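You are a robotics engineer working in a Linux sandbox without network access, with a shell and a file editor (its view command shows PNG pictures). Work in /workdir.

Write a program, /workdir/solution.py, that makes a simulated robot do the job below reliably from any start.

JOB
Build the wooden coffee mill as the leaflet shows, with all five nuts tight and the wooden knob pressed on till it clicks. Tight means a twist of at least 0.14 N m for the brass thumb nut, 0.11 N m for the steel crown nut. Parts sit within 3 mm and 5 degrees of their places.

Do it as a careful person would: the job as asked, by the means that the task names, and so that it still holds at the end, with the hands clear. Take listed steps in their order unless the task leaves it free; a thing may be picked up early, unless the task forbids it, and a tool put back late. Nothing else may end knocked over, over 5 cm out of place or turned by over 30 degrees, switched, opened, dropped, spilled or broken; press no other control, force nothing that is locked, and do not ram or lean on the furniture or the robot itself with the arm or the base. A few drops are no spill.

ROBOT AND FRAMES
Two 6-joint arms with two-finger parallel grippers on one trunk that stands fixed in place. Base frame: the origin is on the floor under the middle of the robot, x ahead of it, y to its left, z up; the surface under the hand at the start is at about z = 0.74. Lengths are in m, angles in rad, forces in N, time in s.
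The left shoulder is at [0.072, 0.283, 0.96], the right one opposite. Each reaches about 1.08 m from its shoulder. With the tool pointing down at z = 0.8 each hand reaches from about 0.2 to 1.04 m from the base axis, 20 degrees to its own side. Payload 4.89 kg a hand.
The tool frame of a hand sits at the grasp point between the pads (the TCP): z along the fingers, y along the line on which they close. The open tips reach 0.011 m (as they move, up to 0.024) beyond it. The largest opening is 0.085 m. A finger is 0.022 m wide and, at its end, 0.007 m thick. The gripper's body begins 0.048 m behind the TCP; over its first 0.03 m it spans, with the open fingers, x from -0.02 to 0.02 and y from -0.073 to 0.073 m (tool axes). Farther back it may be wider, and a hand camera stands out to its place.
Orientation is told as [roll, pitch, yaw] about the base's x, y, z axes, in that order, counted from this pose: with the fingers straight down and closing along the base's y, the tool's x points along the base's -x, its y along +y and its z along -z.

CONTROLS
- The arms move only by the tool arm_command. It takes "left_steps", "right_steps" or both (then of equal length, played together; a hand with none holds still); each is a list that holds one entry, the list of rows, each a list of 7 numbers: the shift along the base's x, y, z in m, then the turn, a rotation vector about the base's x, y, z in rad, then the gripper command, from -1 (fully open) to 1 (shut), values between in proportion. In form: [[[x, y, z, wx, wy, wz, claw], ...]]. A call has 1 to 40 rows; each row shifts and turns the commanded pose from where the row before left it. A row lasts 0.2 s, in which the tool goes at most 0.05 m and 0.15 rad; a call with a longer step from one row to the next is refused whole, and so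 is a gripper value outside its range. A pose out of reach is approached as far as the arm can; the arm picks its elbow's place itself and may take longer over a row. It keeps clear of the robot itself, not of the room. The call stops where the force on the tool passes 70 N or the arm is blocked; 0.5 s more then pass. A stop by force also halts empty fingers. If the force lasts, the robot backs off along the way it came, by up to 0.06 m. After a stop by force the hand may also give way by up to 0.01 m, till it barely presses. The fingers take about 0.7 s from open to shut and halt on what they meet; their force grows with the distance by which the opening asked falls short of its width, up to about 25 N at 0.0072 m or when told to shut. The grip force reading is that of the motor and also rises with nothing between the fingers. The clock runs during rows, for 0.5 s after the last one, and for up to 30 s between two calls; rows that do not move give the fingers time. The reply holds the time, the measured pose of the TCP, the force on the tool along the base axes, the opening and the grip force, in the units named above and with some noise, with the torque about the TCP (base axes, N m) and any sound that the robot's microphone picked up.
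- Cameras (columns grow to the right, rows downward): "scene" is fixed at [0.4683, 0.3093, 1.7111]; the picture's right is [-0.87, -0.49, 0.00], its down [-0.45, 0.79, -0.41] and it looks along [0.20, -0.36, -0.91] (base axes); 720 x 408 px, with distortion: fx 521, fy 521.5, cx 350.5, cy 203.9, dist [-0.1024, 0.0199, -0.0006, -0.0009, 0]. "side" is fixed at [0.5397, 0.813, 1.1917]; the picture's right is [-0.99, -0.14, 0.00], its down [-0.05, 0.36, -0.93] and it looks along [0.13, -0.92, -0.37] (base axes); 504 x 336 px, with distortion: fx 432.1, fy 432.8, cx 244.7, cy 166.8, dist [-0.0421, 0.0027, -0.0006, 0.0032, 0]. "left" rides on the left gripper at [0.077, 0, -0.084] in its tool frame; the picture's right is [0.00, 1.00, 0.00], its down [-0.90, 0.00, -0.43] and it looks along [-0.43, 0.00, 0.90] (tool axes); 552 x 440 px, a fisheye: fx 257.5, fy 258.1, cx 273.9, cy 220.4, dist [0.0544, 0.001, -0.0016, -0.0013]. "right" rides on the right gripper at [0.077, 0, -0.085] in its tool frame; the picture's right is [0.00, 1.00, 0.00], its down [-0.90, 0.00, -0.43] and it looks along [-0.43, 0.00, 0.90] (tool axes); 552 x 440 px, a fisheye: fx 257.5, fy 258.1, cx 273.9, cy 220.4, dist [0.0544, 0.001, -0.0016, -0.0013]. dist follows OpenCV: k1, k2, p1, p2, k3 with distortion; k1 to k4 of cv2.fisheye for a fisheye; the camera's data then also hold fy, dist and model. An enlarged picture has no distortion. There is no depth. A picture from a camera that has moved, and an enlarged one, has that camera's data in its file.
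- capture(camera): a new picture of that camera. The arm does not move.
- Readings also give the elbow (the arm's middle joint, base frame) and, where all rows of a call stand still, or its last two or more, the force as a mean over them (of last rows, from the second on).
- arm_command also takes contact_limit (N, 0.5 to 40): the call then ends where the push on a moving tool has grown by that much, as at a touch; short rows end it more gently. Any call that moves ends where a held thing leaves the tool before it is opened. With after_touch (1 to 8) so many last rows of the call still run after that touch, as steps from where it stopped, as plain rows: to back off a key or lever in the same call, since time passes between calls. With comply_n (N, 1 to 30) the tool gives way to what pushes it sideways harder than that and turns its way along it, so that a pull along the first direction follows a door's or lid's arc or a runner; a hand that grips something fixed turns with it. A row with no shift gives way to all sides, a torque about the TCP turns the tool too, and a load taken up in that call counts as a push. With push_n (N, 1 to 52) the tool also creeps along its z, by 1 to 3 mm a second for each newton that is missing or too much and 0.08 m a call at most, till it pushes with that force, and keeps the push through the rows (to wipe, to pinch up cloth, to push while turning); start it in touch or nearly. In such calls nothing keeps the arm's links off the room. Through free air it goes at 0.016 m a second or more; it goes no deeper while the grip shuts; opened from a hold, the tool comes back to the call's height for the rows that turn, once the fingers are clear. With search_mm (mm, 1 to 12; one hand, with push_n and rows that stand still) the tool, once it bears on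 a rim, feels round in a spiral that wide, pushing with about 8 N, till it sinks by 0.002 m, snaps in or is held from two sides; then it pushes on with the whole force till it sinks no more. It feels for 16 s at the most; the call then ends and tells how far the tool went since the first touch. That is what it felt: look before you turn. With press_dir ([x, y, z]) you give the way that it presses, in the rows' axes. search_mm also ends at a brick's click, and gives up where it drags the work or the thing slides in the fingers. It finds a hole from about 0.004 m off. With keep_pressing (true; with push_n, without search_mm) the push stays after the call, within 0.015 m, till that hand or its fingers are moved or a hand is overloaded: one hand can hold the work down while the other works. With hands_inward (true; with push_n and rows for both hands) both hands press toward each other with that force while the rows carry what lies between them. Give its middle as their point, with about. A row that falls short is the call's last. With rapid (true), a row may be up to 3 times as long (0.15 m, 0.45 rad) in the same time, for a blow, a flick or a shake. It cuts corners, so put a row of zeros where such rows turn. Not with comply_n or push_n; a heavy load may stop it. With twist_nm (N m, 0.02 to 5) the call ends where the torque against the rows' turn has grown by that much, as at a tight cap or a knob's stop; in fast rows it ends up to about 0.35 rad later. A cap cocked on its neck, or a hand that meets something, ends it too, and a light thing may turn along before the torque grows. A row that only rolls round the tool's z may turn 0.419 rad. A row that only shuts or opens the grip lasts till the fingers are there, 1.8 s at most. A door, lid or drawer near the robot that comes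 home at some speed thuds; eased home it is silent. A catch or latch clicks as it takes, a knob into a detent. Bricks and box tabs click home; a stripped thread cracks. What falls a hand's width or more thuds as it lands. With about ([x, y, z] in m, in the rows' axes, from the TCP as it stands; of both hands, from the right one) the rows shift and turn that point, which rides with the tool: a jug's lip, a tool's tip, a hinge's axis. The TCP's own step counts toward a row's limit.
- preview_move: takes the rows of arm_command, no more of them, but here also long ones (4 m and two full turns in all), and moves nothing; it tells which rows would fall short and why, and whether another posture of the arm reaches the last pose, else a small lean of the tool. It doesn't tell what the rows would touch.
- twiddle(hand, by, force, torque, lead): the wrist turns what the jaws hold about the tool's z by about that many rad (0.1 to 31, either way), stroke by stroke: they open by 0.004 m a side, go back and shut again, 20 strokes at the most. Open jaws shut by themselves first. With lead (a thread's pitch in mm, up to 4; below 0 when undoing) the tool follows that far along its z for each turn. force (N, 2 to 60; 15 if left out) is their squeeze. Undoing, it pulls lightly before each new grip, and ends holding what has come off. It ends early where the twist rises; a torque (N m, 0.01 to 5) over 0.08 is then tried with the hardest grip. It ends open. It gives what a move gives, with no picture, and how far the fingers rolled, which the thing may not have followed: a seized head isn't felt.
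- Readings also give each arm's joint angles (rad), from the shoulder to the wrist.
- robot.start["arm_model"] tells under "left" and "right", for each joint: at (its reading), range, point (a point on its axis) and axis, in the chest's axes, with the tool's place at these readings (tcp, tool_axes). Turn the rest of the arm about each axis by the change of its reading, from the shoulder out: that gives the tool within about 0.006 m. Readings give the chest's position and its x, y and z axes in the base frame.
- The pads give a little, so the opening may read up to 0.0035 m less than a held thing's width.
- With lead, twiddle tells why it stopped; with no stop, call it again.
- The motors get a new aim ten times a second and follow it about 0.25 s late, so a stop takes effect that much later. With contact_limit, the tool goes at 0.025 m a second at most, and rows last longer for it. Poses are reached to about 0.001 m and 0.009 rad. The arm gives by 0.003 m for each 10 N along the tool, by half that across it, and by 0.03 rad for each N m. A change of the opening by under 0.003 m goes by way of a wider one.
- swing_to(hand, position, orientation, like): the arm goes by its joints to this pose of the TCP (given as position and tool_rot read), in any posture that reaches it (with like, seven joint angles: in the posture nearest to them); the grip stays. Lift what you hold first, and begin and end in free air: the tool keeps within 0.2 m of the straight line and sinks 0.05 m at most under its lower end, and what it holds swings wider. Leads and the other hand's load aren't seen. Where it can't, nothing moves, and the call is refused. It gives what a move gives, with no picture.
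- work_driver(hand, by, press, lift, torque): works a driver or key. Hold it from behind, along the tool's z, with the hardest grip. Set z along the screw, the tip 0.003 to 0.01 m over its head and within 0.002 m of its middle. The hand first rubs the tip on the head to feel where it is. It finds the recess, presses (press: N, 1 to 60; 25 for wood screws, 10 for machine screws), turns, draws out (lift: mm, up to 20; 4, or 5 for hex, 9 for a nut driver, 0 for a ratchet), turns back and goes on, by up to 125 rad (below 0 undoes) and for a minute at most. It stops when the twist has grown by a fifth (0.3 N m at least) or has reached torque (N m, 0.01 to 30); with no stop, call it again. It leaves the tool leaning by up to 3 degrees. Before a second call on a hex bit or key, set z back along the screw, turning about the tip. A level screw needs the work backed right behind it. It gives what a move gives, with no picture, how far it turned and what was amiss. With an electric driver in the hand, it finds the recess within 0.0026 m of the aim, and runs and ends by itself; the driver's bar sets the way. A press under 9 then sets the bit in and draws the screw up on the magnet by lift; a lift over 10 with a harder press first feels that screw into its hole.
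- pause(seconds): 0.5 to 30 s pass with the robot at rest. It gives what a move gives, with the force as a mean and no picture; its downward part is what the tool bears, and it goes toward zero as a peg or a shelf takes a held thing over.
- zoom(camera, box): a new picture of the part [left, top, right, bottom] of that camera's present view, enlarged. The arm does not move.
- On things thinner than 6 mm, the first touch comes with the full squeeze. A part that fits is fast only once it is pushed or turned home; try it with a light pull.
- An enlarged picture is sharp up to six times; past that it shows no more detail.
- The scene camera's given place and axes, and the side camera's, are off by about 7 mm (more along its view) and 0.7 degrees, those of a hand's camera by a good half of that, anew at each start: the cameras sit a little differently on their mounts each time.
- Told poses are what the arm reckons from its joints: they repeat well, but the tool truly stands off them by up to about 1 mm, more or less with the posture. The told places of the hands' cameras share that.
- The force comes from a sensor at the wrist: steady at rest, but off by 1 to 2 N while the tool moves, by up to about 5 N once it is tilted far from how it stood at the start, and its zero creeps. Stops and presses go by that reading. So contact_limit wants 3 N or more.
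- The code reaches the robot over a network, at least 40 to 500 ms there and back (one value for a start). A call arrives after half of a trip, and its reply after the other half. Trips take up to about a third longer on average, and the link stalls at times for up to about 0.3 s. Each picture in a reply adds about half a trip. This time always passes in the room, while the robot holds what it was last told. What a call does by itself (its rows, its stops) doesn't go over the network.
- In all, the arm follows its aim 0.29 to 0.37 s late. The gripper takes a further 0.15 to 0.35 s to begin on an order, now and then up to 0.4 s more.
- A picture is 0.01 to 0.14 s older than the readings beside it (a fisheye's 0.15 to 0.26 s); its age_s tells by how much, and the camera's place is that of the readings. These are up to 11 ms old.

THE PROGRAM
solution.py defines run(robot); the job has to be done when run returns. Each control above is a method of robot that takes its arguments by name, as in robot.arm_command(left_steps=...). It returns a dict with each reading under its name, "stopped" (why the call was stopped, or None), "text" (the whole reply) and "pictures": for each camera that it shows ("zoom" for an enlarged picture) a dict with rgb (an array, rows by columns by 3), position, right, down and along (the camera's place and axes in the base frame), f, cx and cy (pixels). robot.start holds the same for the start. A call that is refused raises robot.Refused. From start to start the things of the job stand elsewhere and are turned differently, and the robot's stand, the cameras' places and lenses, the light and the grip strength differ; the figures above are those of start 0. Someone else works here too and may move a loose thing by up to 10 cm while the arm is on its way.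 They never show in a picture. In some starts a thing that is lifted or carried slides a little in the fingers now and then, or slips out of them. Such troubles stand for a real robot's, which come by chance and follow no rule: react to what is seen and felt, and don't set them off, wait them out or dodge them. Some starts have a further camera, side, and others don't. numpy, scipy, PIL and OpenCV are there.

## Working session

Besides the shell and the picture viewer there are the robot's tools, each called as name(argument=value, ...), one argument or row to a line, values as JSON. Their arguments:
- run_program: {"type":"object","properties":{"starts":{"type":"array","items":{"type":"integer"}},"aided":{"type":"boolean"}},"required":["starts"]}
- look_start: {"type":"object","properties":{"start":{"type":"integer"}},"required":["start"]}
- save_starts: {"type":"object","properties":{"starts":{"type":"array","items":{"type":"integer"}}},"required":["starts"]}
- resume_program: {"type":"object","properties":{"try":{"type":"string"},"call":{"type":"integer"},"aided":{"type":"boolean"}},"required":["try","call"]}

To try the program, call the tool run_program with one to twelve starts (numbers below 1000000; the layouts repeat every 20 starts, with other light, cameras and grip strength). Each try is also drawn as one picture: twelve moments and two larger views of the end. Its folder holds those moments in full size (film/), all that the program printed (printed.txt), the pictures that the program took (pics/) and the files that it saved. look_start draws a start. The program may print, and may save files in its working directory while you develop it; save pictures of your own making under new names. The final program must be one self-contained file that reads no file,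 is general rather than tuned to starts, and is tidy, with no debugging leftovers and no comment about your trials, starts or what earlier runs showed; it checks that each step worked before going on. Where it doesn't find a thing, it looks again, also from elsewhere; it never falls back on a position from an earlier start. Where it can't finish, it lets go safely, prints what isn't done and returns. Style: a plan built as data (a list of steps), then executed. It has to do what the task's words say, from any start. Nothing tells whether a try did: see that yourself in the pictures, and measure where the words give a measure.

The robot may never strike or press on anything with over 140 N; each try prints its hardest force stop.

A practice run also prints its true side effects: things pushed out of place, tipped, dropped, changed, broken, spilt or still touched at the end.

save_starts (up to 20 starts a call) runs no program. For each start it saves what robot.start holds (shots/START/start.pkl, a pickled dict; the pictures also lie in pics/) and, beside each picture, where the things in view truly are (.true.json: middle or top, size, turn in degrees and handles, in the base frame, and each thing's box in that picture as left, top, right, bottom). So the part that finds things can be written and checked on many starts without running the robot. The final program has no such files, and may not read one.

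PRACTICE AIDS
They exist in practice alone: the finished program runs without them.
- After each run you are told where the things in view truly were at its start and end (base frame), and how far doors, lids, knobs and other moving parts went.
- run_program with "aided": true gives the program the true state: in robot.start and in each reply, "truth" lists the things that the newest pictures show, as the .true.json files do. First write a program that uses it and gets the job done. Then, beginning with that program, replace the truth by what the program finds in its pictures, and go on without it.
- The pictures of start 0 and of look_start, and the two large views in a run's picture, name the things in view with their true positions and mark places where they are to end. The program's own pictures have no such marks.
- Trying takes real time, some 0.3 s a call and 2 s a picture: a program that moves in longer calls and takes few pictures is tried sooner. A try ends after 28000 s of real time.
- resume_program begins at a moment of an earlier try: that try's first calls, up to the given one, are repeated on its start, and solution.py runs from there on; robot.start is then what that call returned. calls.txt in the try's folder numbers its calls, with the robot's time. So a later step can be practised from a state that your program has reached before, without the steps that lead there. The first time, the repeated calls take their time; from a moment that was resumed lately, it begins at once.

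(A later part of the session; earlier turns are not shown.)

```bash
cd /workdir && ls dev && wc -l dev/p*.py && cat dev/build.sh && cat dev/p6_steps.py
```

```text
F0.pkl
build.sh
cal0.pkl
cal_an.py
cand0.pkl
cand10.pkl
cfg.py
cfg_drops.py
cfg_drops2.py
cfg_slip.py
cfg_test.py
dbg.py
geo1.py
geo2.py
geo3.py
geo4.py
lg.sh
lib0.py
mock.py
mont.py
notes.sh
off.py
p0_head.py
p1_vision.py
p2_hand.py
p3_parts.py
p4_search.py
p5_bench.py
p6_steps.py
p7_plan.py
pairs.py
sh.py
t.py
t2.py
t_survey.py
tools.py
truth.py
x1.py
x10.py
x2.py
x3.py
x4.py
x5.py
x6.py
x7.py
x8.py
x9.py
x_common.py
   27 dev/p0_head.py
  243 dev/p1_vision.py
  197 dev/p2_hand.py
  213 dev/p3_parts.py
  140 dev/p4_search.py
  206 dev/p5_bench.py
  713 dev/p6_steps.py
   89 dev/p7_plan.py
   21 dev/pairs.py
 1849 total
#!/bin/bash
cd /workdir; cat dev/p[0-9]_*.py > solution.py; for f in "$@"; do cat dev/$f.py >> solution.py; done; python3 -m py_compile solution.py && wc -l solution.py


# ---------------------------------------------------------------- how parts are handled

ANY_TURN = np.arange(-5, 7) * FULL / 12
LOOKING_HEIGHT = 0.13
OVERTRAVEL = 0.005
STROKE = 5.8
CRANK_PLAY = 0.065
MEETING_POINT = (0.68, 0.0, 1.02)


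@dataclass(frozen=True)
class Grip:
    """A part's width, the height of the fingertips over its underside, and the openings for taking and leaving it.

    holds lists the places (x, y, yaw) of the hand on the part, and leans how far it may lean back there.
    """
    width: float
    tips: float
    opening: float
    release: float
    holds: tuple = ((0.0, 0.0, 0.0),)
    leans: tuple = (0.0, 0.12, 0.2, 0.3, 0.4)

    def hand_poses(self, lean):
        along = Pose((0.0, 0.0, finger_length(self.width)))
        return [Pose.leaning((x, y, self.tips + 0.011 * math.sin(lean)), yaw, lean) * along for x, y, yaw in self.holds]


def rescue_grip(width, tips, x=0.0, yaw=0.0, leans=(0.0, 0.5)):
    opening = min(width + 0.014, WIDEST)
    return Grip(width, tips, opening, opening, ((x, 0.0, yaw), (x, 0.0, yaw + HALF)), leans)


BY_THE_ENDS = rescue_grip(0.0764, 0.001, yaw=HALF, leans=(0.0, 0.2, 0.5))
RESCUES = {FLAT_PANEL: [BY_THE_ENDS, rescue_grip(PANEL.height, 0.001, yaw=QUARTER)],
           FLAT_RAIL: [BY_THE_ENDS, rescue_grip(RAIL.height, 0.001, yaw=QUARTER)],
           LYING_NUT: [rescue_grip(0.022, 0.002, -0.002)], LYING_SPINDLE: [rescue_grip(0.01, 0.001, -0.009)],
           LYING_SPACER: [rescue_grip(0.018, 0.0015)], LYING_KNOB: [rescue_grip(0.0255, 0.003, -0.006)]}


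def rescues(kind):
    """The grips for a fallen part."""
    return RESCUES.get(kind) or [rescue_grip(0.0764, max(0.001, kind.middle.p[2] - 0.012), 0.004)]


@dataclass(frozen=True)
class Fitting:
    """A part, its seat on the frame or on another part, and how far over the seat it first meets the mill.

    mark is what the part is aimed at; without one it is aimed by the posts. A part that is centred ends on the mill's
    axis, wherever its mark leans. One that is sideways points at the hand that is going to steady the crank. One that
    catches is held by its seat.
    """
    kind: Kind
    grip: Grip
    seat: Pose
    entry: float
    mark: Kind = None
    on: Kind = FRAME
    centred: bool = False
    sideways: bool = False
    catches: bool = False
    clicks: bool = False


@dataclass(frozen=True)
class Screwing:
    """How the nut that was put on last is tightened: its grip, the height at which it ends, and the torque."""
    grip: Grip
    mark: Kind
    height: float
    torque: float
    steadied: bool = False


@dataclass
class Load:
    """A thing in a hand and its pose in the hand's axes.

    bias is the shift that a picture shows when it has not slid, and slid how far it is thought to have slid down since.
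    """
    thing: Thing
    grip: Grip
    held: Pose
    bias: Pose
    slid: float = 0.0

    @property
    def upright(self):
        return self.held * self.thing.kind.upright


def effort(hand, pose, rise):
    """How ill a pose, and the way up from it, suits an arm."""
    stretch = max(hand.stretch(pose), hand.stretch(pose.shifted(z=rise)))
    roll = abs(hand.roll(pose)) + 0.6 * (1 - pose.R[2, 2])
    joints, askew = hand.joints(pose), abs(rot_z(hand.heading(pose))[:, 1] @ pose.R[:, 2])
    if stretch > LONGEST_STRETCH or roll > WIDEST_ROLL or joints[:, 2].min() < TABLE + 0.11 or pose.R[2, 0] > 0.5:
        return math.inf
    failures = sum(flat(pose.p - other.p) < 0.04 and np.trace(pose.R.T @ other.R) > 2.85 for other in hand.shunned)
    return (6 * failures + 0.15 * roll + 8 * max(0.0, roll - 2.6) + 25 * max(0.0, stretch - 0.78)
            + 8 * max(0.0, -hand.sign * joints[0, 1] - 0.03) + 10 * max(0.0, askew - 0.7)
            + 40 * max(0.0, 0.3 - joints[:, 0].min()) + 30 * max(0.0, 0.35 - pose.R[2, 2]))


def crowding(reliefs, points):
    """How near points come to known things and, counting less, to clutter."""
    return sum(trust * weight * math.tanh(max(0.0, overlap(relief, points) + margin) / 0.01)
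               for trust, widened in zip((1.0, 0.5), reliefs)
               for relief, margin, weight in zip(widened, MARGINS, (12, 4, 1)))


def overhang(kind, held):
    """How far a camera has to go beyond a mark to see it past the part in its hand."""
    return max(0.0, -0.057 - held(kind.foot)[:, 0].min())


class Builder:
    """Both hands at the bench. Its steps raise a Mishap where their check fails."""

    def __init__(self, robot):
        self.robot, self.bench = robot, Bench()
        self.hands = [Hand(robot, "left"), Hand(robot, "right")]
        self.worker = self.wanted = self.astray = None
        self.surveys, self.views, self.trail = 0, [], np.array([hand.home.p for hand in self.hands])

    # ---- getting about

    def clear_height(self, hand, poses):
        """The lowest height at which a hand and its load pass over everything in all of these poses."""
        known, clutter = self.bench.reliefs()
        relief = np.maximum(np.maximum(known[-1], clutter[-1]), TABLE + 0.012)
        load = hand.load.held(hand.load.thing.kind.foot) if hand.load else np.zeros((1, 3))
        return [pose.p[2] + overlap(relief, np.vstack([hand.body(pose, hand.opening), pose(load)])) + 0.018
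                for pose in poses]

    def travel(self, hand, goal):
        """Up, across at a clear height, and down."""
        start = hand.aim
        z = max(start.p[2], goal.p[2])
        z = max(z, *self.clear_height(hand, hand.between(start.at_height(z), goal.at_height(z), np.linspace(0, 1, 40))))
        hand.move(start.at_height(z), goal.at_height(z), goal)

    def park(self, hand):
        if flat(hand.pose.p - hand.home.p) > 0.01 or abs(hand.pose.p[2] - hand.home.p[2]) > 0.01:
            self.travel(hand, hand.home)

    def other(self, hand):
        return self.hands[hand is self.hands[0]]

    def engage(self, hand):
        """Makes room for a hand to work, unless the other is holding something out to it."""
        if not self.other(hand).load:
            self.park(self.other(hand))
        self.worker = hand

    def nearest_hand(self, point):
        return min(self.hands, key=lambda hand: flat(point - hand.base))

    def hover(self, hand, point, height, yaw, turns=(0.0,)):
        """Brings a camera over a point, as straight over it and as low as the reach and the things around allow."""
        wanted = [hand.camera_at(point + UP * height, yaw + turn) for turn in turns]
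        heights = self.clear_height(hand, [hand.within_reach(pose) for pose in wanted])
        poses = [hand.within_reach(pose.at_height(max(pose.p[2], z))) for pose, z in zip(wanted, heights)]
        costs = [30 * flat(pose.p - ideal.p) + 8 * (pose.p[2] - ideal.p[2]) + 0.15 * abs(turn)
                 + 30 * max(0.0, 0.33 - pose.p[0]) + 50 * (abs(hand.roll(pose)) > WIDEST_ROLL)
                 for pose, ideal, turn in zip(poses, wanted, turns)]
        self.travel(hand, poses[int(np.argmin(costs))])

    # ---- looking

    def survey(self):
        """Pictures the table tile by tile, each time from other places, and takes stock of it."""
        left, right = self.hands
        offset = np.array([-0.04, 0.08 * (-1) ** self.surveys, 0.0]) * (self.surveys > 0)
        self.surveys, self.views = self.surveys + 1, []
        rows = [(0.37, 0.39, 0.0), (0.63, 0.62, 0.0), (0.89, 0.72, 0.25)]
        for hand, y, tiles in ((left, 0.27, rows), (right, -0.03, rows), (right, -0.33, rows[::-1])):
            self.engage(hand)
            for x, camera_x, lean in tiles:
                self.travel(hand, hand.within_reach(hand.camera_at(offset + (camera_x, y, TABLE + 0.43), 0.0, lean)))
                self.views.append((hand, hand.look(padded((x, y, TABLE), 0.165))))
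        self.take_stock()

    def take_stock(self):
        for hand, view in self.views:
            view.camera = view.hand_pose * hand.mount
            usual = np.median([other.table_warmth for owner, other in self.views if owner is hand])
            view.table_warmth = min(view.table_warmth, usual + 0.02)
        self.bench.identify([view for _, view in self.views], self.astray)

    def calibrate(self, side):
        """Finds how a camera really sits on its hand, from pictures of one nut with the hand in many poses."""
        hand = next(hand for hand in self.hands if hand.side == side)
        mill = self.bench.mill.pose.p
        nut = min(self.bench.all_loose(NUT),
                  key=lambda nut: flat(nut.pose.p - hand.base) + 3 * max(0.0, 0.15 - flat(nut.pose.p - mill)))
        self.engage(hand)
        heading, top, seen = hand.heading(Pose(nut.top)), nut.top, []
        for roll, x, y, z in ((2.5, 0, 0, 0), (1.3, 0, 0, 0.1), (1.3, 0, 0, 0), (0, 0, 0.06, 0), (0, -0.06, 0, 0),
                              (0, 0, -0.06, 0), (-1.3, 0, 0, 0), (-1.3, 0, 0, 0.1), (-2.5, 0, 0, 0)):
            self.hover(hand, top + rot_z(heading) @ (x, y, 0.0), 0.17 + z, heading + roll)
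            view = hand.look(padded(top, 0.032))
            score, pose = locate(view, NUT, nut.pose, 0.016)
            if score < 0.5:
                self.bench.doubts.append((NUT, nut.pose.p))
                raise Mishap("the nut is not where it was seen")
            seen.append((view, view.project(pose.p + UP * NUT.height)))

        def misses(change):
            point = top + (change[6], change[7], 0.0)
            for view, _ in seen:
                view.camera = view.hand_pose * hand.told_mount.nudged(change[:6])
            return np.concatenate([(view.project(point) - uv) / view.scale(point) / 0.0002 for view, uv in seen]
                                  + [change[:3] / 0.005, change[3:6] / 0.01])

        fit = least_squares(misses, np.zeros(8), x_scale=1e-3)
        if np.abs(fit.fun[:-6]).max() > 5:
            raise Mishap("the pictures of the nut do not agree")
        hand.mount = hand.told_mount.nudged(fit.x[:6])

    def measure(self, hand, thing, yaw):
        """Measures a loose thing from close above. Gives how like its kind it looks: 1 is just enough."""
        kind, guess = thing.kind, thing.pose
        reach, turn = (0.003, 0.0) if thing.base else (0.012 + 0.2 * kind.radius, kind.period / 2)
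        along_slot = np.linspace(-0.2, 0.2, 5) * kind.radius if thing.base else [0.0]
        for _ in range(2):
            before = thing.pose
            self.hover(hand, thing.top, kind.distance, yaw, ANY_TURN)
            view = hand.look(padded(before(kind.outline.points), reach + along_slot[-1] + 0.006))
            score, pose = max((locate(view, kind, before * Pose((x, 0.0, 0.0)), reach, turn) for x in along_slot),
                              key=FIRST)
            likeness = score / (kind.least_score * 0.8 ** self.bench.doubted(kind, guess))
            if likeness < 1:
                self.bench.doubts.append((kind, guess.p))
                break
            thing.put(kind.right_way_round(view, pose))
            if flat(pose.p - before.p) < 0.005:
                break
        return likeness

    def measure_board(self, hand, thing, yaw):
        """Like measure, but from two sides: so a board is told from edges at other heights, and its tilt is seen."""
        kind, guess, views = thing.kind, thing.pose, []
        for side in (-0.035, 0.035):
            self.hover(hand, guess((0.0, side, kind.height)), 0.21, yaw, ANY_TURN)
            views.append(hand.look(padded(guess((0.0, 0.0, 0.7 * kind.height)), 0.085)))
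        if kind.board:
            score, thing.kind, pose = locate_board(views, kind.board, guess.p)
        else:
            yaws = guess.yaw + np.linspace(-0.1, 0.1, 9)
            score, pose = search(views, kind, around(guess.p, 0.012), guess.p[2], 0.001, yaws)[0]
        thing.put(Pose(pose.p, guess.R) if thing.base else pose)
        likeness = score / (0.55 if kind.board else 0.5)
        if likeness < 1:
            self.bench.doubts.append((kind, guess.p))
        return likeness

    def examine(self, hand, thing, yaw):
        """Measures a loose thing, and makes sure that it is what the survey took it for."""
        if self.measure(hand, thing, yaw) < 1:
            raise Mishap(f"the {thing.kind.name} is not where it was seen")

    def seek(self, part):
        """Looks closely at the places where a part that is astray may lie, and settles on the one most like it."""
        views, seen = [view for _, view in self.views], []
        looks = [part] + [look for look in RESCUES if look.part is part]
        for thing in self.bench.suspects(views, part, looks, self.trail):
            hand = self.nearest_hand(thing.pose.p)
            self.engage(hand)
            if thing.base:
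                self.examine(hand, thing.base, hand.pose.yaw)
            trust = 0.7 ** self.bench.doubted(thing.kind, thing.pose)
            measure = self.measure_board if part in (PANEL, RAIL) else self.measure
            seen.append((trust * measure(hand, thing, hand.pose.yaw), thing))
            if seen[-1][0] > 1.4:
                break
        likeness, thing = max(seen, key=FIRST, default=(0.0, None))
        if likeness < 0.8:
            raise Mishap(f"the {part.name} is not to be found")
        self.bench.loose.insert(0, thing)
        self.bench.map_clutter(views)

    def find_front(self):
        """Turns the frame's axes so that its white label is at the front."""
        mill = self.bench.mill
        hand = self.nearest_hand(mill.pose.p)
        self.engage(hand)
        self.examine(hand, mill, hand.heading(mill.pose))
        contrasts = []
        for side in (mill.pose, mill.pose.turned(HALF)):
            self.hover(hand, side((0.0, -0.11, 0.0)), 0.2, hand.pose.yaw, ANY_TURN)
            strip = side(LABEL_STRIP)
            contrasts.append(label_contrast(hand.look(padded(strip[::25, ::140], 0.01)), strip))
        if max(contrasts) < 0.08 + 2 * max(0.0, min(contrasts)):
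            raise Mishap("the frame's label is not to be made out")
        mill.put(mill.pose.turned(HALF * int(np.argmax(contrasts))))

    def sight(self, hand, thing, mark, yaw):
        """Measures the mill, and then the mark under a thing's place, from above. Gives the pose that they ask for."""
        mill = self.bench.mill
< truncated lines 365-483 >
...           thing.put(thing.pose.shifted(*shift))

    def set_down(self, hand, pose):
        """Lowers the thing in a hand by feel until it rests, near a pose, and leaves it."""
        goal = pose * hand.load.held.inverse()
        self.travel(hand, goal.shifted(z=0.045))
        hand.settle(goal.shifted(z=0.03), hand.load.held.p[None], 0.0005)
        hand.feel((0.0, 0.0, -0.03 - OVERTRAVEL), 4, 0.002)
        self.let_go(hand)

    def stand_up(self, thing):
        """Rights a fallen part in a clear place; or moves it there as it lies, if the hand has no room to lean."""
        kind, places = thing.kind, [Pose.level(point, yaw) for point in self.bench.clearings(thing) for yaw in ANY_TURN]
        if not places:
            raise Mishap(f"there is no room to stand the {kind.name} up")
        seats = [place * kind.raised for place in places]
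        seats += [place for place in places if kind in RESCUES and abs(place.yaw) < 1.1]
        hand, seat = self.take(thing, rescues(kind), seats, 0.05)
        self.set_down(hand, seat)
        ends = seat * kind.upright
        left = Thing(kind.righted, Pose.level(ends.p, ends.yaw)) if ends.R[2, 2] > 0.8 else Thing(kind, seat)
        self.bench.loose.insert(0, left)

    def hold_out(self, thing):
        """Holds a flat board upright for the other hand; or first moves it as it lies, where it is easier to take."""
        places = [Pose.level(point, yaw) for point in self.bench.clearings(thing) for yaw in ANY_TURN]
        hand, place = self.take(thing, rescues(thing.kind), [None] + places, 0.05)
        if place:
            self.set_down(hand, place)
            self.bench.loose.insert(0, Thing(thing.kind, place))
            return
        shown = [Pose.level(MEETING_POINT, side - 0.5 * hand.sign) for side in (QUARTER, -QUARTER)]
        goal = min((pose * hand.load.upright.inverse() for pose in shown), key=lambda pose: pose.R[0, 2])
        goal = goal.at_height(max(goal.p[2], *self.clear_height(hand, [goal])))
        self.travel(hand, Pose.level(goal.p, goal.yaw))
        hand.move(goal)
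        self.check_load(hand)
        upright = hand.pose * hand.load.upright
        self.bench.loose.insert(0, Thing(thing.kind.part, Pose.level(upright.p, upright.yaw)))

    def fetch(self, fitting):
        """Takes a part up, after seeking and righting it if need be. Gives the hand, and the part as it is to sit."""
        part, base = fitting.kind, self.bench.first(fitting.on)
        if self.astray is part:
            self.seek(part)
        elif self.wanted is fitting:
            self.astray = part
        self.wanted = fitting
        for _ in range(6):
            thing = self.bench.all_loose(part)[0]
            if not self.astray:
                self.trail = np.array([thing.pose.p] * 2)
            if thing.kind.raised:
                self.stand_up(thing)
            elif thing.kind.board:
                self.hold_out(thing)
            else:
                seats = [seat * thing.kind.upright.inverse() for seat in part.alike(self.seat_of(fitting))]
                hand, seat = self.take(thing, RESCUES.get(thing.kind, [fitting.grip]), seats, fitting.entry + 0.015)
                return hand, Thing(part, base.pose.inverse() * seat * thing.kind.upright, base)
        raise Mishap(f"the {part.name} cannot be stood up")

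    def reach_down(self, hand, goal, top, leeway=0.002):
        """Brings open fingers down to a pose, by feel where anything is near. They may stop short by the leeway."""
        over = goal.at_height(min(top + finger_length(hand.opening) + 0.005, goal.p[2] + 0.045))
        self.travel(hand, over.at_height(max(over.p[2], self.clear_height(hand, [goal])[0] - 0.01)))
        if hand.aim.p[2] < over.p[2] + 0.006 or not hand.feel(UP * (over.p[2] - hand.aim.p[2]), 4, 0.005):
            hand.settle(over, np.zeros((1, 3)), 0.0006)
            if not hand.feel(UP * (goal.p[2] - hand.aim.p[2]), 4, 0.005):
                return
        if hand.pose.p[2] > goal.p[2] + leeway:
            hand.shunned.append(goal)
            raise Mishap("the fingers came down on something")
        hand.move(hand.aim.shifted(z=0.001))

    def glance(self, hand, kind, held):
        """How a picture shows a part shifted from its pose in the hand, and the share of its edges that bear it out."""
        outline = kind.fine.placed(held)
        view = hand.look(padded(hand.pose(np.vstack([outline.points, outline.points - UP * 0.008])), 0.008))
        view.camera = hand.mount
        return track(view, outline)

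    def follow_load(self, hand):
        """Makes up for a part that has slid down or tipped, both from where it is due and where it was first seen."""
        self.check_load(hand)
        load = hand.load
        shift, support = self.glance(hand, load.thing.kind, load.held)

        def extent(change):
            return max(-change.p[2] / 0.0013, abs(change.R[0, 2]) / 0.04)

        slide = min(shift, shift * load.bias.inverse(), key=extent)
        if support > 0.5 and extent(slide) > 1:
            load.held, load.slid = slide * load.held, load.slid + max(0.0, -slide.p[2])

    def check_load(self, hand):
        if not hand.holds(hand.load.grip.width):
            raise Mishap(f"the {hand.load.thing.kind.name} has slipped from the fingers")

    def mount(self, fitting):
        hand, thing = self.fetch(fitting)
        for attempt in range(3):
            try:
                mouth = self.sight(hand, thing, fitting.mark, (thing.pose * hand.load.upright.inverse()).yaw)
                if not fitting.centred:
                    thing.put(mouth)
                self.follow_load(hand)
                if self.lower(hand, fitting, mouth, thing.pose, groping=attempt > 0):
                    break
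            except Mishap:
                if not self.regain(hand, thing):
                    raise
            seated = thing.pose * hand.load.upright.inverse()
            hand.move(hand.aim.at_height(seated.p[2] + fitting.entry + 0.01), step=0.01)
        else:
            raise Mishap(f"the {fitting.kind.name} does not go into its seat")
        self.bench.mounted.append(thing)
        self.astray = None
        self.let_go(hand)

    def lower(self, hand, fitting, mouth, seat, groping):
        """Lowers the part in a hand through the mouth into its seat. Tells whether it got there."""
        held = hand.load.upright
        above, goal = mouth.shifted(z=fitting.entry + 0.003) * held.inverse(), seat * held.inverse()
        self.travel(hand, above.shifted(z=0.01))
        hand.settle(above, held(ring(0.0 if fitting.mark else STUD_SPAN, 0.0, 4)), 0.00035)
        weight = hand.weigh() if fitting.catches else None
        self.check_load(hand)
        end, heard = goal.p - UP * (OVERTRAVEL + hand.load.slid), ""

        def seated():
            return "snap" in heard if fitting.clicks else hand.pose.p[2] - goal.p[2] < min(0.003, 0.55 * fitting.entry)

        for limit in (4, 6):
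            touched = hand.feel((end - above.p) * (end[2] - hand.aim.p[2]) / (end[2] - above.p[2]), limit, 0.002)
            heard += hand.reply["text"]
            self.check_load(hand)
            if not touched and not fitting.clicks:
                raise Mishap(f"the {fitting.kind.name} meets no seat")
            if seated():
                break
        if groping and not seated():
            hand.send([STILL] * 2, push_n=6, search_mm=3, press_dir=[0.0, 0.0, -1.0])
            heard += hand.reply["text"]
            self.check_load(hand)
        return seated() or fitting.catches and self.caught(hand, weight)

    def caught(self, hand, weight):
        """Pulls lightly at a part of some weight. If the mill comes along, the part is fast, and all is eased down."""
        fast = hand.feel(UP * 0.011, 3, 0.002) or hand.weigh() > weight + 1.0
        if fast:
            hand.feel(-UP * (0.011 + OVERTRAVEL), 4, 0.002)
        return fast

    def regain(self, hand, thing):
        """Feels in the seat for a part that has left the fingers right over it. Tells whether it is held again."""
        goal, grip = thing.pose * hand.load.upright.inverse(), hand.load.grip
        hand.send([STILL] * 3)
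        if hand.holds(grip.width) or flat(hand.pose.p - goal.p) > 0.008:
            return False
        hand.move(hand.aim.at_height(max(hand.aim.p[2], goal.p[2] + 0.02)), step=0.01)
        hand.set_opening(grip.opening)
        hand.move(goal.at_height(hand.aim.p[2]))
        hand.feel((0.0, 0.0, goal.p[2] - hand.aim.p[2]), 4, 0.005)
        hand.set_opening(0.0)
        if not hand.holds(grip.width):
            hand.set_opening(grip.opening)
        return hand.holds(grip.width)

    def let_go(self, hand):
        hand.set_opening(hand.load.grip.release)
        hand.load = None
        hand.move(hand.aim.shifted(z=0.03), step=0.012)

    # ---- tightening

    def tighten(self, screwing):
        """Spins the last nut down with a light grip until it seats, and then draws it to its torque."""
        nut, grip = self.bench.mounted[-1], screwing.grip
        if screwing.steadied:
            hand = self.hands[int(self.bench.first(CRANK).pose.R[1, 0] > 0)]
        else:
            hand = min(self.hands, key=lambda hand: flat(nut.pose.p - hand.base) + 0.1 * (hand is not self.worker))
        self.reach_down(hand, self.sight_nut(hand, nut, screwing), nut.top[2])
        if screwing.steadied:
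            self.steady_crank(self.other(hand))
        self.spin_down(hand, nut, grip)
        for _ in range(2):
            hand.read(self.robot.twiddle(hand=hand.side, by=2, force=15, torque=screwing.torque, lead=1.0))
            hand.aim, hand.claw = hand.pose, 1 - 2 * hand.opening / WIDEST
            if "rose to the torque" in (hand.reply["stopped"] or ""):
                break
        else:
            raise Mishap(f"the {nut.kind.name} does not come tight")
        if screwing.steadied:
            hand.set_opening(grip.width - 0.004)
            hand.spin(0.23, twist_nm=0.05)
            hand.set_opening(grip.opening)
            self.withdraw(self.other(hand))
        hand.move(hand.aim.shifted(z=0.03), step=0.015)

    def sight_nut(self, hand, nut, screwing):
        """Measures a nut on its thread, and the crank if that is under it. Gives the hand's pose for turning it."""
        self.engage(hand)
        hand.set_opening(screwing.grip.opening)
        heading = hand.heading(nut.pose)
        axis = Pose.level(self.sight(hand, nut, screwing.mark, heading).p, heading).at_height(TABLE + screwing.height)
        if screwing.steadied:
            crank = self.bench.first(CRANK)
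            view = hand.look(padded(crank.pose(ring(CRANK.radius, 0.006)), 0.004))
            score, pose = locate(view, CRANK_ARM, crank.pose, 0.004, HALF)
            if score < 0.25:
                raise Mishap("the crank is not to be seen")
            crank.put(Pose.level(crank.pose.p, pose.yaw))
        return axis * screwing.grip.hand_poses(0.0)[0]

    def spin_down(self, hand, nut, grip):
        """Strokes of nearly a whole turn. A nut that sticks before its thread is used up is eased back first."""
        axis = hand.aim
        for _ in range(13):
            hand.spin(STROKE / 2 - hand.roll(hand.pose))
            hand.set_opening(grip.width - 0.0045)
            angle, stuck = hand.spin(-STROKE, twist_nm=0.06)
            nut.screwed -= angle
            if stuck and nut.screwed < 28:
                nut.screwed -= hand.spin(min(1.5, -angle))[0]
                stuck = False
            hand.set_opening(grip.release)
            hand.move(axis.turned(hand.aim.yaw - axis.yaw))
            if stuck:
                return
        raise Mishap(f"the {nut.kind.name} does not run down its thread")

    def steady_crank(self, hand):
        """Puts two fingers loosely astride the crank's arm, from beyond its end, so that the spindle cannot spin."""
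        crank = self.bench.first(CRANK).pose
        goal = Pose.leaning(crank((0.055, 0.0, 0.0)), crank.yaw + HALF, 0.96) * Pose((0.0, 0.0, finger_length(0.02)))
        hand.set_opening(0.024)
        self.travel(hand, goal * Pose((0.0, 0.0, 0.14)))
        hand.move(goal * Pose((0.0, 0.0, 0.05)), step=0.03)
        if hand.feel(goal.p - hand.aim.p, 4, 0.005) and np.linalg.norm(goal.p - hand.pose.p) > 0.004:
            raise Mishap("the fingers did not get round the crank")
        hand.set_opening(0.016)

    def withdraw(self, hand):
        """Eases a hand open, draws it out along its fingers and parks it."""
        hand.set_opening(hand.opening + 0.008)
        hand.move(hand.aim * Pose((0.0, 0.0, 0.03)), step=0.015)
        hand.move(hand.aim * Pose((0.0, 0.0, 0.11 * (hand.pose.R[2, 2] < 0.8))))
        self.park(hand)

    # ---- finishing

    def turn_crank(self, screwing):
        """Turns the spindle by its crown nut till the crank points as in the leaflet, and back by half their play."""
        mill, crank, crown = (self.bench.first(kind) for kind in (FRAME, CRANK, CROWN))
        hand = min(self.hands, key=lambda hand: flat(mill.pose.p - hand.base) + 0.1 * (hand is not self.worker))
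        for attempt in range(4):
            hold = self.sight_nut(hand, crown, screwing)
            angle = wrap(mill.pose.yaw - crank.pose.yaw)
            if attempt and abs(angle) < 0.05:
                return
            play = math.copysign(CRANK_PLAY, angle)
            self.reach_down(hand, hold, crown.top[2])
            hand.spin(-angle / 2 - hand.roll(hand.pose))
            hand.set_opening(screwing.grip.width - 0.0045)
            hand.move(hand.aim.shifted(*(mill.pose((-0.0004, 0.0, 0.0)) - hold.p)[:2]))
            blocked = any(hand.spin(turn, twist_nm=0.07)[1] for turn in (-2 * play, angle + 3 * play, -play))
            hand.set_opening(screwing.grip.release)
            hand.move(hand.aim.shifted(z=0.03), step=0.015)
            if blocked:
                raise Mishap("the crank does not turn freely")
            crank.put(crank.pose.turned(angle))
        raise Mishap("the crank does not stay where it is turned")

    def stand_clear(self):
        for hand in self.hands:
            self.park(hand)

    def free_hands(self):
        """Leaves both hands empty and parked, whatever they were doing. A part that is still held is put back."""
        for hand in sorted(self.hands, key=lambda hand: (bool(hand.load), hand.pose.R[2, 2])):
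            if hand.load and hand.holds(hand.load.grip.width):
                self.engage(hand)
                thing, hold = hand.load.thing, hand.load.held.inverse()
                self.set_down(hand, min(thing.kind.alike(thing.pose), key=lambda pose: effort(hand, pose * hold, 0.05)))
            if hand.load:
                thing, hand.load = hand.load.thing, None
                self.astray, self.trail = thing.kind.part, np.array([thing.pose.p, hand.pose.p])
            if hand.pose.p[2] < hand.home.p[2] - 0.05:
                self.withdraw(hand)
        self.stand_clear()
```

```bash
cd /workdir && cat dev/p5_bench.py
```

```text
# ---------------------------------------------------------------- what stands where

WORK_AREA = (0.22, 1.04, -0.5, 0.44)
MAP_CORNER, MAP_STEP, MAP_SHAPE = np.array([0.1, -0.7]), 0.002, (600, 700)
TALLEST = 0.27
MARGINS = (0.002, 0.006, 0.014)


def map_cells(points):
    """Columns and rows of the bench's maps at points."""
    return (np.asarray(points)[..., 1::-1] - MAP_CORNER[::-1]) / MAP_STEP


def paint(image, places, value):
    cv2.fillConvexPoly(image, cv2.convexHull(np.rint(places).astype(np.int32)), value)


def disc(radius):
    return cv2.getStructuringElement(cv2.MORPH_ELLIPSE, (2 * round(radius / MAP_STEP) + 1,) * 2)


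def overlap(relief, points):
    """How deep points lie under a map of heights; below zero where they are clear of it."""
    return float((sample(relief, map_cells(points)) - points[:, 2]).max())


class Thing:
    """A part at a place, which is given in the axes of the thing that it rests on, if it rests on one."""

    def __init__(self, kind, place, base=None):
        self.kind, self.place, self.base = kind, place, base
        self.screwed = 0.0

    @property
    def pose(self):
        return self.base.pose * self.place if self.base else self.place

    def put(self, pose):
        self.place = self.base.pose.inverse() * pose if self.base else pose

    @property
    def top(self):
        return self.pose.p + UP * self.kind.height

    def covers(self, point):
        hull = cv2.convexHull(np.float32(self.pose(self.kind.foot)[:, :2]))
        return cv2.pointPolygonTest(hull, (float(point[0]), float(point[1])), True) > -0.004


def distinct(things):
    """The things but for those that repeat an earlier one in nearly the same place."""
    kept = []
    for thing in things:
        rivals = [other for other in kept if (other.kind.board or other.kind) is (thing.kind.board or thing.kind)]
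        if not any(flat(thing.pose.p - other.pose.p) < 0.025 for other in rivals):
            kept.append(thing)
    return kept


class Bench:
    """The mill, the parts that are still loose, and a map of whatever else stands on the table."""

    def __init__(self):
        self.mill = None
        self.loose, self.mounted, self.doubts, self.first_places = [], [], [], []
        self.clutter = self.fixtures = np.zeros(MAP_SHAPE, np.float32)

    @property
    def things(self):
        return [self.mill] * bool(self.mill) + self.mounted + self.loose

    @property
    def covered(self):
        return any(thing.kind is PLATE for thing in self.mounted)

    def first(self, kind):
        """The part of a kind that is mounted, or the first that is."""
        return next(thing for thing in self.things if thing.kind is kind)

    def all_loose(self, kind):
        things = [thing for thing in self.loose if thing.kind.part is kind]
        if not things:
            raise Mishap(f"no {kind.name} is to be seen")
        return things

    def identify(self, views, astray=None):
        """Finds the mill and the loose parts, but for one that is astray. A large part rules out others under it."""
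        used = [thing.kind for thing in self.mounted] + [astray]
        self.loose = []
        for kind in LOOSE_KINDS:
            if kind is DRAWER:
                self.identify_mill(views)
            wanted = (4 if kind is NUT else 1) - used.count(kind)
            others = self.loose + [self.mill] * (kind not in (RACK, PLATE))
            if wanted:
                self.loose += [Thing(kind, pose) for _, pose in self.candidates(views, kind, others)[:wanted]]
        for rack in [thing for thing in self.loose if thing.kind is RACK]:
            self.loose += [Thing(kind, Pose(place), rack) for kind, places in IN_THE_RACK.items()
                           for place in places[used.count(kind):]]
        self.map_clutter(views)
        if not astray:
            self.fixtures = self.clutter
        if not self.mounted and not astray:
            self.first_places = [thing.pose.p for thing in self.things]

    def identify_mill(self, views):
        kind = COVERED_MILL if self.covered else OPEN_MILL if self.mounted else FRAME
        found = self.candidates(views, kind, self.loose, around(self.mill.pose.p, 0.11) if self.mounted else WORK_AREA)
        if not found:
            raise Mishap("the frame is not to be seen")
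        pose = found[0][1]
        self.mill = self.mill or Thing(FRAME, pose)
        yaw = self.mill.pose.yaw
        self.mill.place = Pose.level(pose.p, yaw + wrap(pose.yaw - yaw, kind.period))

    def suspects(self, views, part, looks, trail):
        """Where and how a part that is astray may lie: on the table or the plate, tilted on something, or in the rack.

        The likeliest come first. trail holds the ends of the way on which it was lost.
        """
        searches = [(look, self.things, WORK_AREA, TABLE, None) for look in looks]
        if self.covered:
            deck = self.first(PLATE).top[2]
            above = [thing for thing in self.mounted if thing.top[2] > deck + 0.003]
            searches += [(look, above, around(self.mill.pose.p, 0.055), deck, None) for look in looks]
        low, high = np.min(trail, 0) - 0.09, np.max(trail, 0) + 0.09
        tall = [thing for thing in self.things if thing.kind.height > 0.05]
        searches += [(slope, tall, (low[0], high[0], low[1], high[1]), z, 0.0025)
                     for look in looks if look.board for slope in look.slopes for z in (TABLE, RACK_TOP)]

        def unlikely(point):
            detour = flat(point - trail[0]) + flat(point - trail[1]) - flat(trail[1] - trail[0])
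            occupied = sample(self.fixtures, map_cells(point)) or point[2] > RACK_TOP + 0.01
            return 0.2 * bool(occupied) + min(0.2, 0.6 * max(0.0, detour - 0.15))

        found = [(score - unlikely(pose.p), Thing(look, pose))
                 for look, *where in searches for score, pose in self.candidates(views, look, *where)[:3]]
        standing = self.candidates(views, part, self.things)[:3] if part in LOOSE_KINDS else []
        likely = distinct([thing for _, thing in sorted(found, key=lambda entry: -entry[0])])[:4]
        return self.next_in_rack(part) + distinct(likely + [Thing(part, pose) for _, pose in standing])

    def next_in_rack(self, part):
        """The part as it stood in the rack, in a list that is empty if it does not come from there."""
        place = IN_THE_RACK.get(part, [])[sum(thing.kind is part for thing in self.mounted):][:1]
        return [Thing(part, Pose(point), rack) for point in place for rack in self.loose if rack.kind is RACK]

    def doubted(self, kind, pose):
        """How often a kind was sought at a place in vain."""
        return sum((other.board or other) is (kind.board or kind) and flat(pose.p - point) < 0.015
                   for other, point in self.doubts)

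    def candidates(self, views, kind, others, area=WORK_AREA, z=TABLE, step=None):
        """Scores of free places that look like a kind, best first. Those that failed a close look come later."""
        found = search(views, kind, area, z, step or (0.0015 if kind.period else 0.001), count=14)
        found = [(score - 0.2 * self.doubted(kind, pose), pose)
                 for score, pose in found if score > 0.1 and not any(thing.covers(pose.p) for thing in others)]
        return sorted(found, key=lambda entry: -entry[0])

    def map_clutter(self, views):
        """Maps where no view shows the bare table. A patch may be as high as a board that leans back over it would be.

        A band that runs along the whole side of the table is the floor.
        """
        cells = np.dstack(np.meshgrid(*(np.arange(n) for n in MAP_SHAPE), indexing="ij"))
        ground = np.dstack([MAP_CORNER + MAP_STEP * cells, np.full(MAP_SHAPE, TABLE)])
        taken, bare = np.zeros(MAP_SHAPE, bool), np.zeros(MAP_SHAPE, bool)
        for view in views:
            verdict = np.where(view.tint() > 0.14, 1, -1).astype(np.float32)
            for thing in self.things:
                body = thing.pose(np.vstack([thing.kind.foot, thing.kind.foot + UP * thing.kind.height]))
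                if flat(thing.pose.p - view.camera.p) < 0.5:
                    paint(verdict, view.project(padded(body, 0.007)), 0.0)
            seen = sample(verdict, view.project(ground))
            taken, bare = taken | (seen > 0.5), bare | (seen < -0.5)
        mask = cv2.morphologyEx(np.uint8(taken & ~bare), cv2.MORPH_OPEN, disc(0.004))
        mask = cv2.morphologyEx(mask, cv2.MORPH_CLOSE, disc(0.008))
        depth = np.zeros(MAP_SHAPE, np.float32)
        for row in range(1, MAP_SHAPE[0]):
            depth[row] = (depth[row - 1] + MAP_STEP) * mask[row]
        floor = mask[round((0.25 - MAP_CORNER[0]) / MAP_STEP):round((0.8 - MAP_CORNER[0]) / MAP_STEP)].mean(0) > 0.9
        heights = np.where(floor, TABLE - 0.1, TABLE + np.minimum(0.015 + 1.7 * depth, TALLEST))
        self.clutter = mask * heights.astype(np.float32)

    def reliefs(self, without=()):
        """Maps of the heights of the known things and of the clutter, each widened by the margins."""
        known = np.zeros(MAP_SHAPE, np.float32)
        for thing in sorted(self.things, key=lambda thing: thing.top[2]):
            if thing not in without:
                paint(known, map_cells(thing.pose(thing.kind.foot)), float(thing.top[2]))
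        return [[cv2.dilate(heights, disc(margin)) for margin in MARGINS] for heights in (known, self.clutter)]

    def clearings(self, thing):
        """Places with room for a thing, among those where parts have stood and so surely on the table."""
        known, clutter = self.reliefs((thing,))
        room = cv2.distanceTransform(np.uint8(known[0] + clutter[0] == 0), cv2.DIST_L2, 5) * MAP_STEP
        stood = np.zeros(MAP_SHAPE, np.uint8)
        paint(stood, map_cells(padded(self.first_places, 0.04)), 1)
        room = np.minimum(room, 0.08) * stood
        places = []
        while len(places) < 40 and room.max() > min(thing.kind.radius, 0.04) + 0.015:
            row, column = np.unravel_index(room.argmax(), MAP_SHAPE)
            places.append((*(MAP_CORNER + MAP_STEP * np.array([row, column])), TABLE))
            cv2.circle(room, (int(column), int(row)), round(0.045 / MAP_STEP), 0.0, -1)
        return places
```

```bash
cd /workdir && sed -n 290,420p dev/p6_steps.py
```

```text
        self.engage(hand)
        self.examine(hand, mill, hand.heading(mill.pose))
        contrasts = []
        for side in (mill.pose, mill.pose.turned(HALF)):
            self.hover(hand, side((0.0, -0.11, 0.0)), 0.2, hand.pose.yaw, ANY_TURN)
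            strip = side(LABEL_STRIP)
            contrasts.append(label_contrast(hand.look(padded(strip[::25, ::140], 0.01)), strip))
        if max(contrasts) < 0.08 + 2 * max(0.0, min(contrasts)):
            raise Mishap("the frame's label is not to be made out")
        mill.put(mill.pose.turned(HALF * int(np.argmax(contrasts))))

    def sight(self, hand, thing, mark, yaw):
        """Measures the mill, and then the mark under a thing's place, from above. Gives the pose that they ask for."""
        mill = self.bench.mill
        if mark:
            focus = thing.pose.at_height(TABLE + mark.height).p
            near = np.abs(mill.pose(DECK.points) - focus)[:, :2].max(1) < 0.085
            landmark, turn = Kind("mill", DECK.only(near), FULL), 0.0
        else:
            landmark, turn = POSTS, round(wrap(yaw - mill.pose.yaw) / QUARTER) * QUARTER
            focus = mill.pose.turned(turn)((-STUD_SPAN, 0.0, POSTS.height))
        ahead = overhang(hand.load.thing.kind, hand.load.held) if hand.load else 0.0
        self.hover(hand, focus + rot_z(yaw) @ (ahead, 0.0, 0.0), LOOKING_HEIGHT, yaw)
        view = hand.look(padded(mill.pose.turned(turn)(landmark.outline.points), 0.014))
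        score, pose = locate(view, landmark, mill.pose.turned(turn), 0.012, 0.15)
        if score < 0.28:
            raise Mishap("the mill is not where it was seen")
        mill.put(pose.turned(-turn))
        if not mark:
            return thing.pose
        guess, reach = thing.pose.at_height(TABLE), 0.005 if thing.base is mill else 0.014
        view = hand.look(padded(guess(mark.outline.points), reach + 0.006))
        score, pose = locate(view, mark, guess, reach, mark.period / 2)
        if score < 0.16:
            raise Mishap(f"the {mark.name} is not to be seen")
        turned = abs(wrap(pose.yaw - guess.yaw)) > 0.07
        return Pose((*pose.p[:2], thing.pose.p[2]), pose.R if turned else guess.R)

    # ---- taking and mounting

    def seat_of(self, fitting):
        seat = self.bench.first(fitting.on).pose * fitting.seat
        return Pose.level(seat.p, self.other(self.nearest_hand(seat.p)).sign * QUARTER) if fitting.sideways else seat

    def choose(self, thing, grips, seats, rise):
        """The hand, its grip and hold, the thing's axes and the seat that need least effort and leave most room.

        A seat of None stands for the other hand, to which a board is held out by its ends with the camera under it.
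        """
        kind, reliefs = thing.kind, self.bench.reliefs((thing, thing.base))
        caution = 2 if kind.fallen else 1

        def taking(hand, grip, pose):
            return effort(hand, pose, 0.05) + caution * crowding(reliefs, hand.body(pose, grip.opening))

        @functools.lru_cache(maxsize=None)
        def taking_again(hand, seat):
            if kind.board and (seat * kind.middle).R[2, 2] > 0.99:
                return 7 + taking(hand, BY_THE_ENDS, seat * kind.middle * BY_THE_ENDS.hand_poses(0.0)[0])
            return 14 + taking(hand, grips[0], seat * grips[0].hand_poses(0.5)[0]) if seat.R[2, 2] > 0.99 else 0.0

        def leaving(hand, grip, hold, seat):
            if seat is None:
                return 0.0 if hold.R[0, 0] < -0.95 else math.inf
            cost = effort(hand, seat * hold, rise)
            if not kind.fallen or cost == math.inf:
                return cost
            cost += caution * crowding(reliefs, hand.body(seat * hold, grip.opening))
            return cost + 2 * flat(seat.p - thing.pose.p) + taking_again(hand, seat)

        options = []
        for hand, grip in itertools.product([hand for hand in self.hands if not hand.load], grips):
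            for lean, hold in ((lean, hold) for lean in grip.leans for hold in grip.hand_poses(lean)):
                cost, pose = min(((taking(hand, grip, way * hold), way) for way in kind.alike(thing.pose)), key=FIRST)
                cost += 2 * (lean > 0) + 8 * lean + 40 * overhang(kind, hold.inverse())
                options.append((cost + 0.4 * (hand is not self.worker), hand, grip, hold, pose))
        least, choice = math.inf, None
        for cost, hand, grip, hold, pose in sorted(options, key=FIRST):
            for seat in seats:
                total = cost + leaving(hand, grip, hold, seat) if cost < least else math.inf
                if total < least:
                    least, choice = total, (hand, grip, hold, pose, seat)
        if not choice:
            raise Mishap(f"the {kind.name} is out of reach")
        return choice

    def take(self, thing, grips, seats, rise):
        """Takes a thing up for one of the seats. Gives the hand that holds it, and that seat."""
        measured_by, fallen = [], thing.kind.fallen
        for _ in range(12):
            hand, grip, hold, pose, seat = self.choose(thing, grips, seats, rise)
            self.engage(hand)
            if hand not in measured_by:
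                for each in filter(None, (thing.base, thing)):
                    self.examine(hand, each, (pose * hold).yaw)
                measured_by.append(hand)
            elif not fallen or all(hand.reaches(place * hold) for place in (pose, seat) if place):
                break
        else:
            raise Mishap(f"the {thing.kind.name} is out of reach")
        thing.put(pose)
        hand.set_opening(grip.opening)
        self.reach_down(hand, pose * hold, max(thing.top[2] + 0.003, TABLE + 0.04), 0.025 if fallen else 0.002)
        if thing.base:
            self.straighten(hand, thing)
        hand.set_opening(0.0)
        if not hand.holds(grip.width):
            hand.set_opening(grip.opening)
            self.bench.doubts.append((thing.kind, thing.pose.p))
            raise Mishap(f"the fingers did not close on the {thing.kind.name}")
        seen, due = hand.pose.inverse() * thing.pose, hold.inverse()
        pitch = math.atan2(seen.R[0, 2], seen.R[2, 2]) - math.atan2(due.R[0, 2], due.R[2, 2])
        held = Pose((seen.p[0], due.p[1], seen.p[2]), rot_vec([0.0, pitch, 0.0]) @ due.R)
        bias, support = self.glance(hand, thing.kind, held)
        if support > 0.65 and abs(bias.p[2]) > 0.0035 and not fallen:
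            hand.set_opening(grip.opening)
            raise Mishap(f"the {thing.kind.name} was gripped off its middle")
        hand.load = Load(thing, grip, held, bias if support > 0.45 else Pose())
        self.bench.loose.remove(thing)
        if self.other(hand).load:
            self.other(hand).load, hand.load.thing = None, self.bench.next_in_rack(thing.kind)[0]
            self.withdraw(self.other(hand))
        hand.move(hand.aim.shifted(z=0.025), step=0.01)
        self.check_load(hand)
        return hand, seat

    def straighten(self, hand, thing):
        """Brings open fingers, and with them a part that leans in the rack, over the middle of its slot."""
        way = min(thing.base.pose(IN_THE_RACK[thing.kind]) - thing.pose.p, key=flat)
        shift = hand.pose.R[:, 1] * (hand.pose.R[:, 1] @ way)
        if flat(shift) > 0.003:
```

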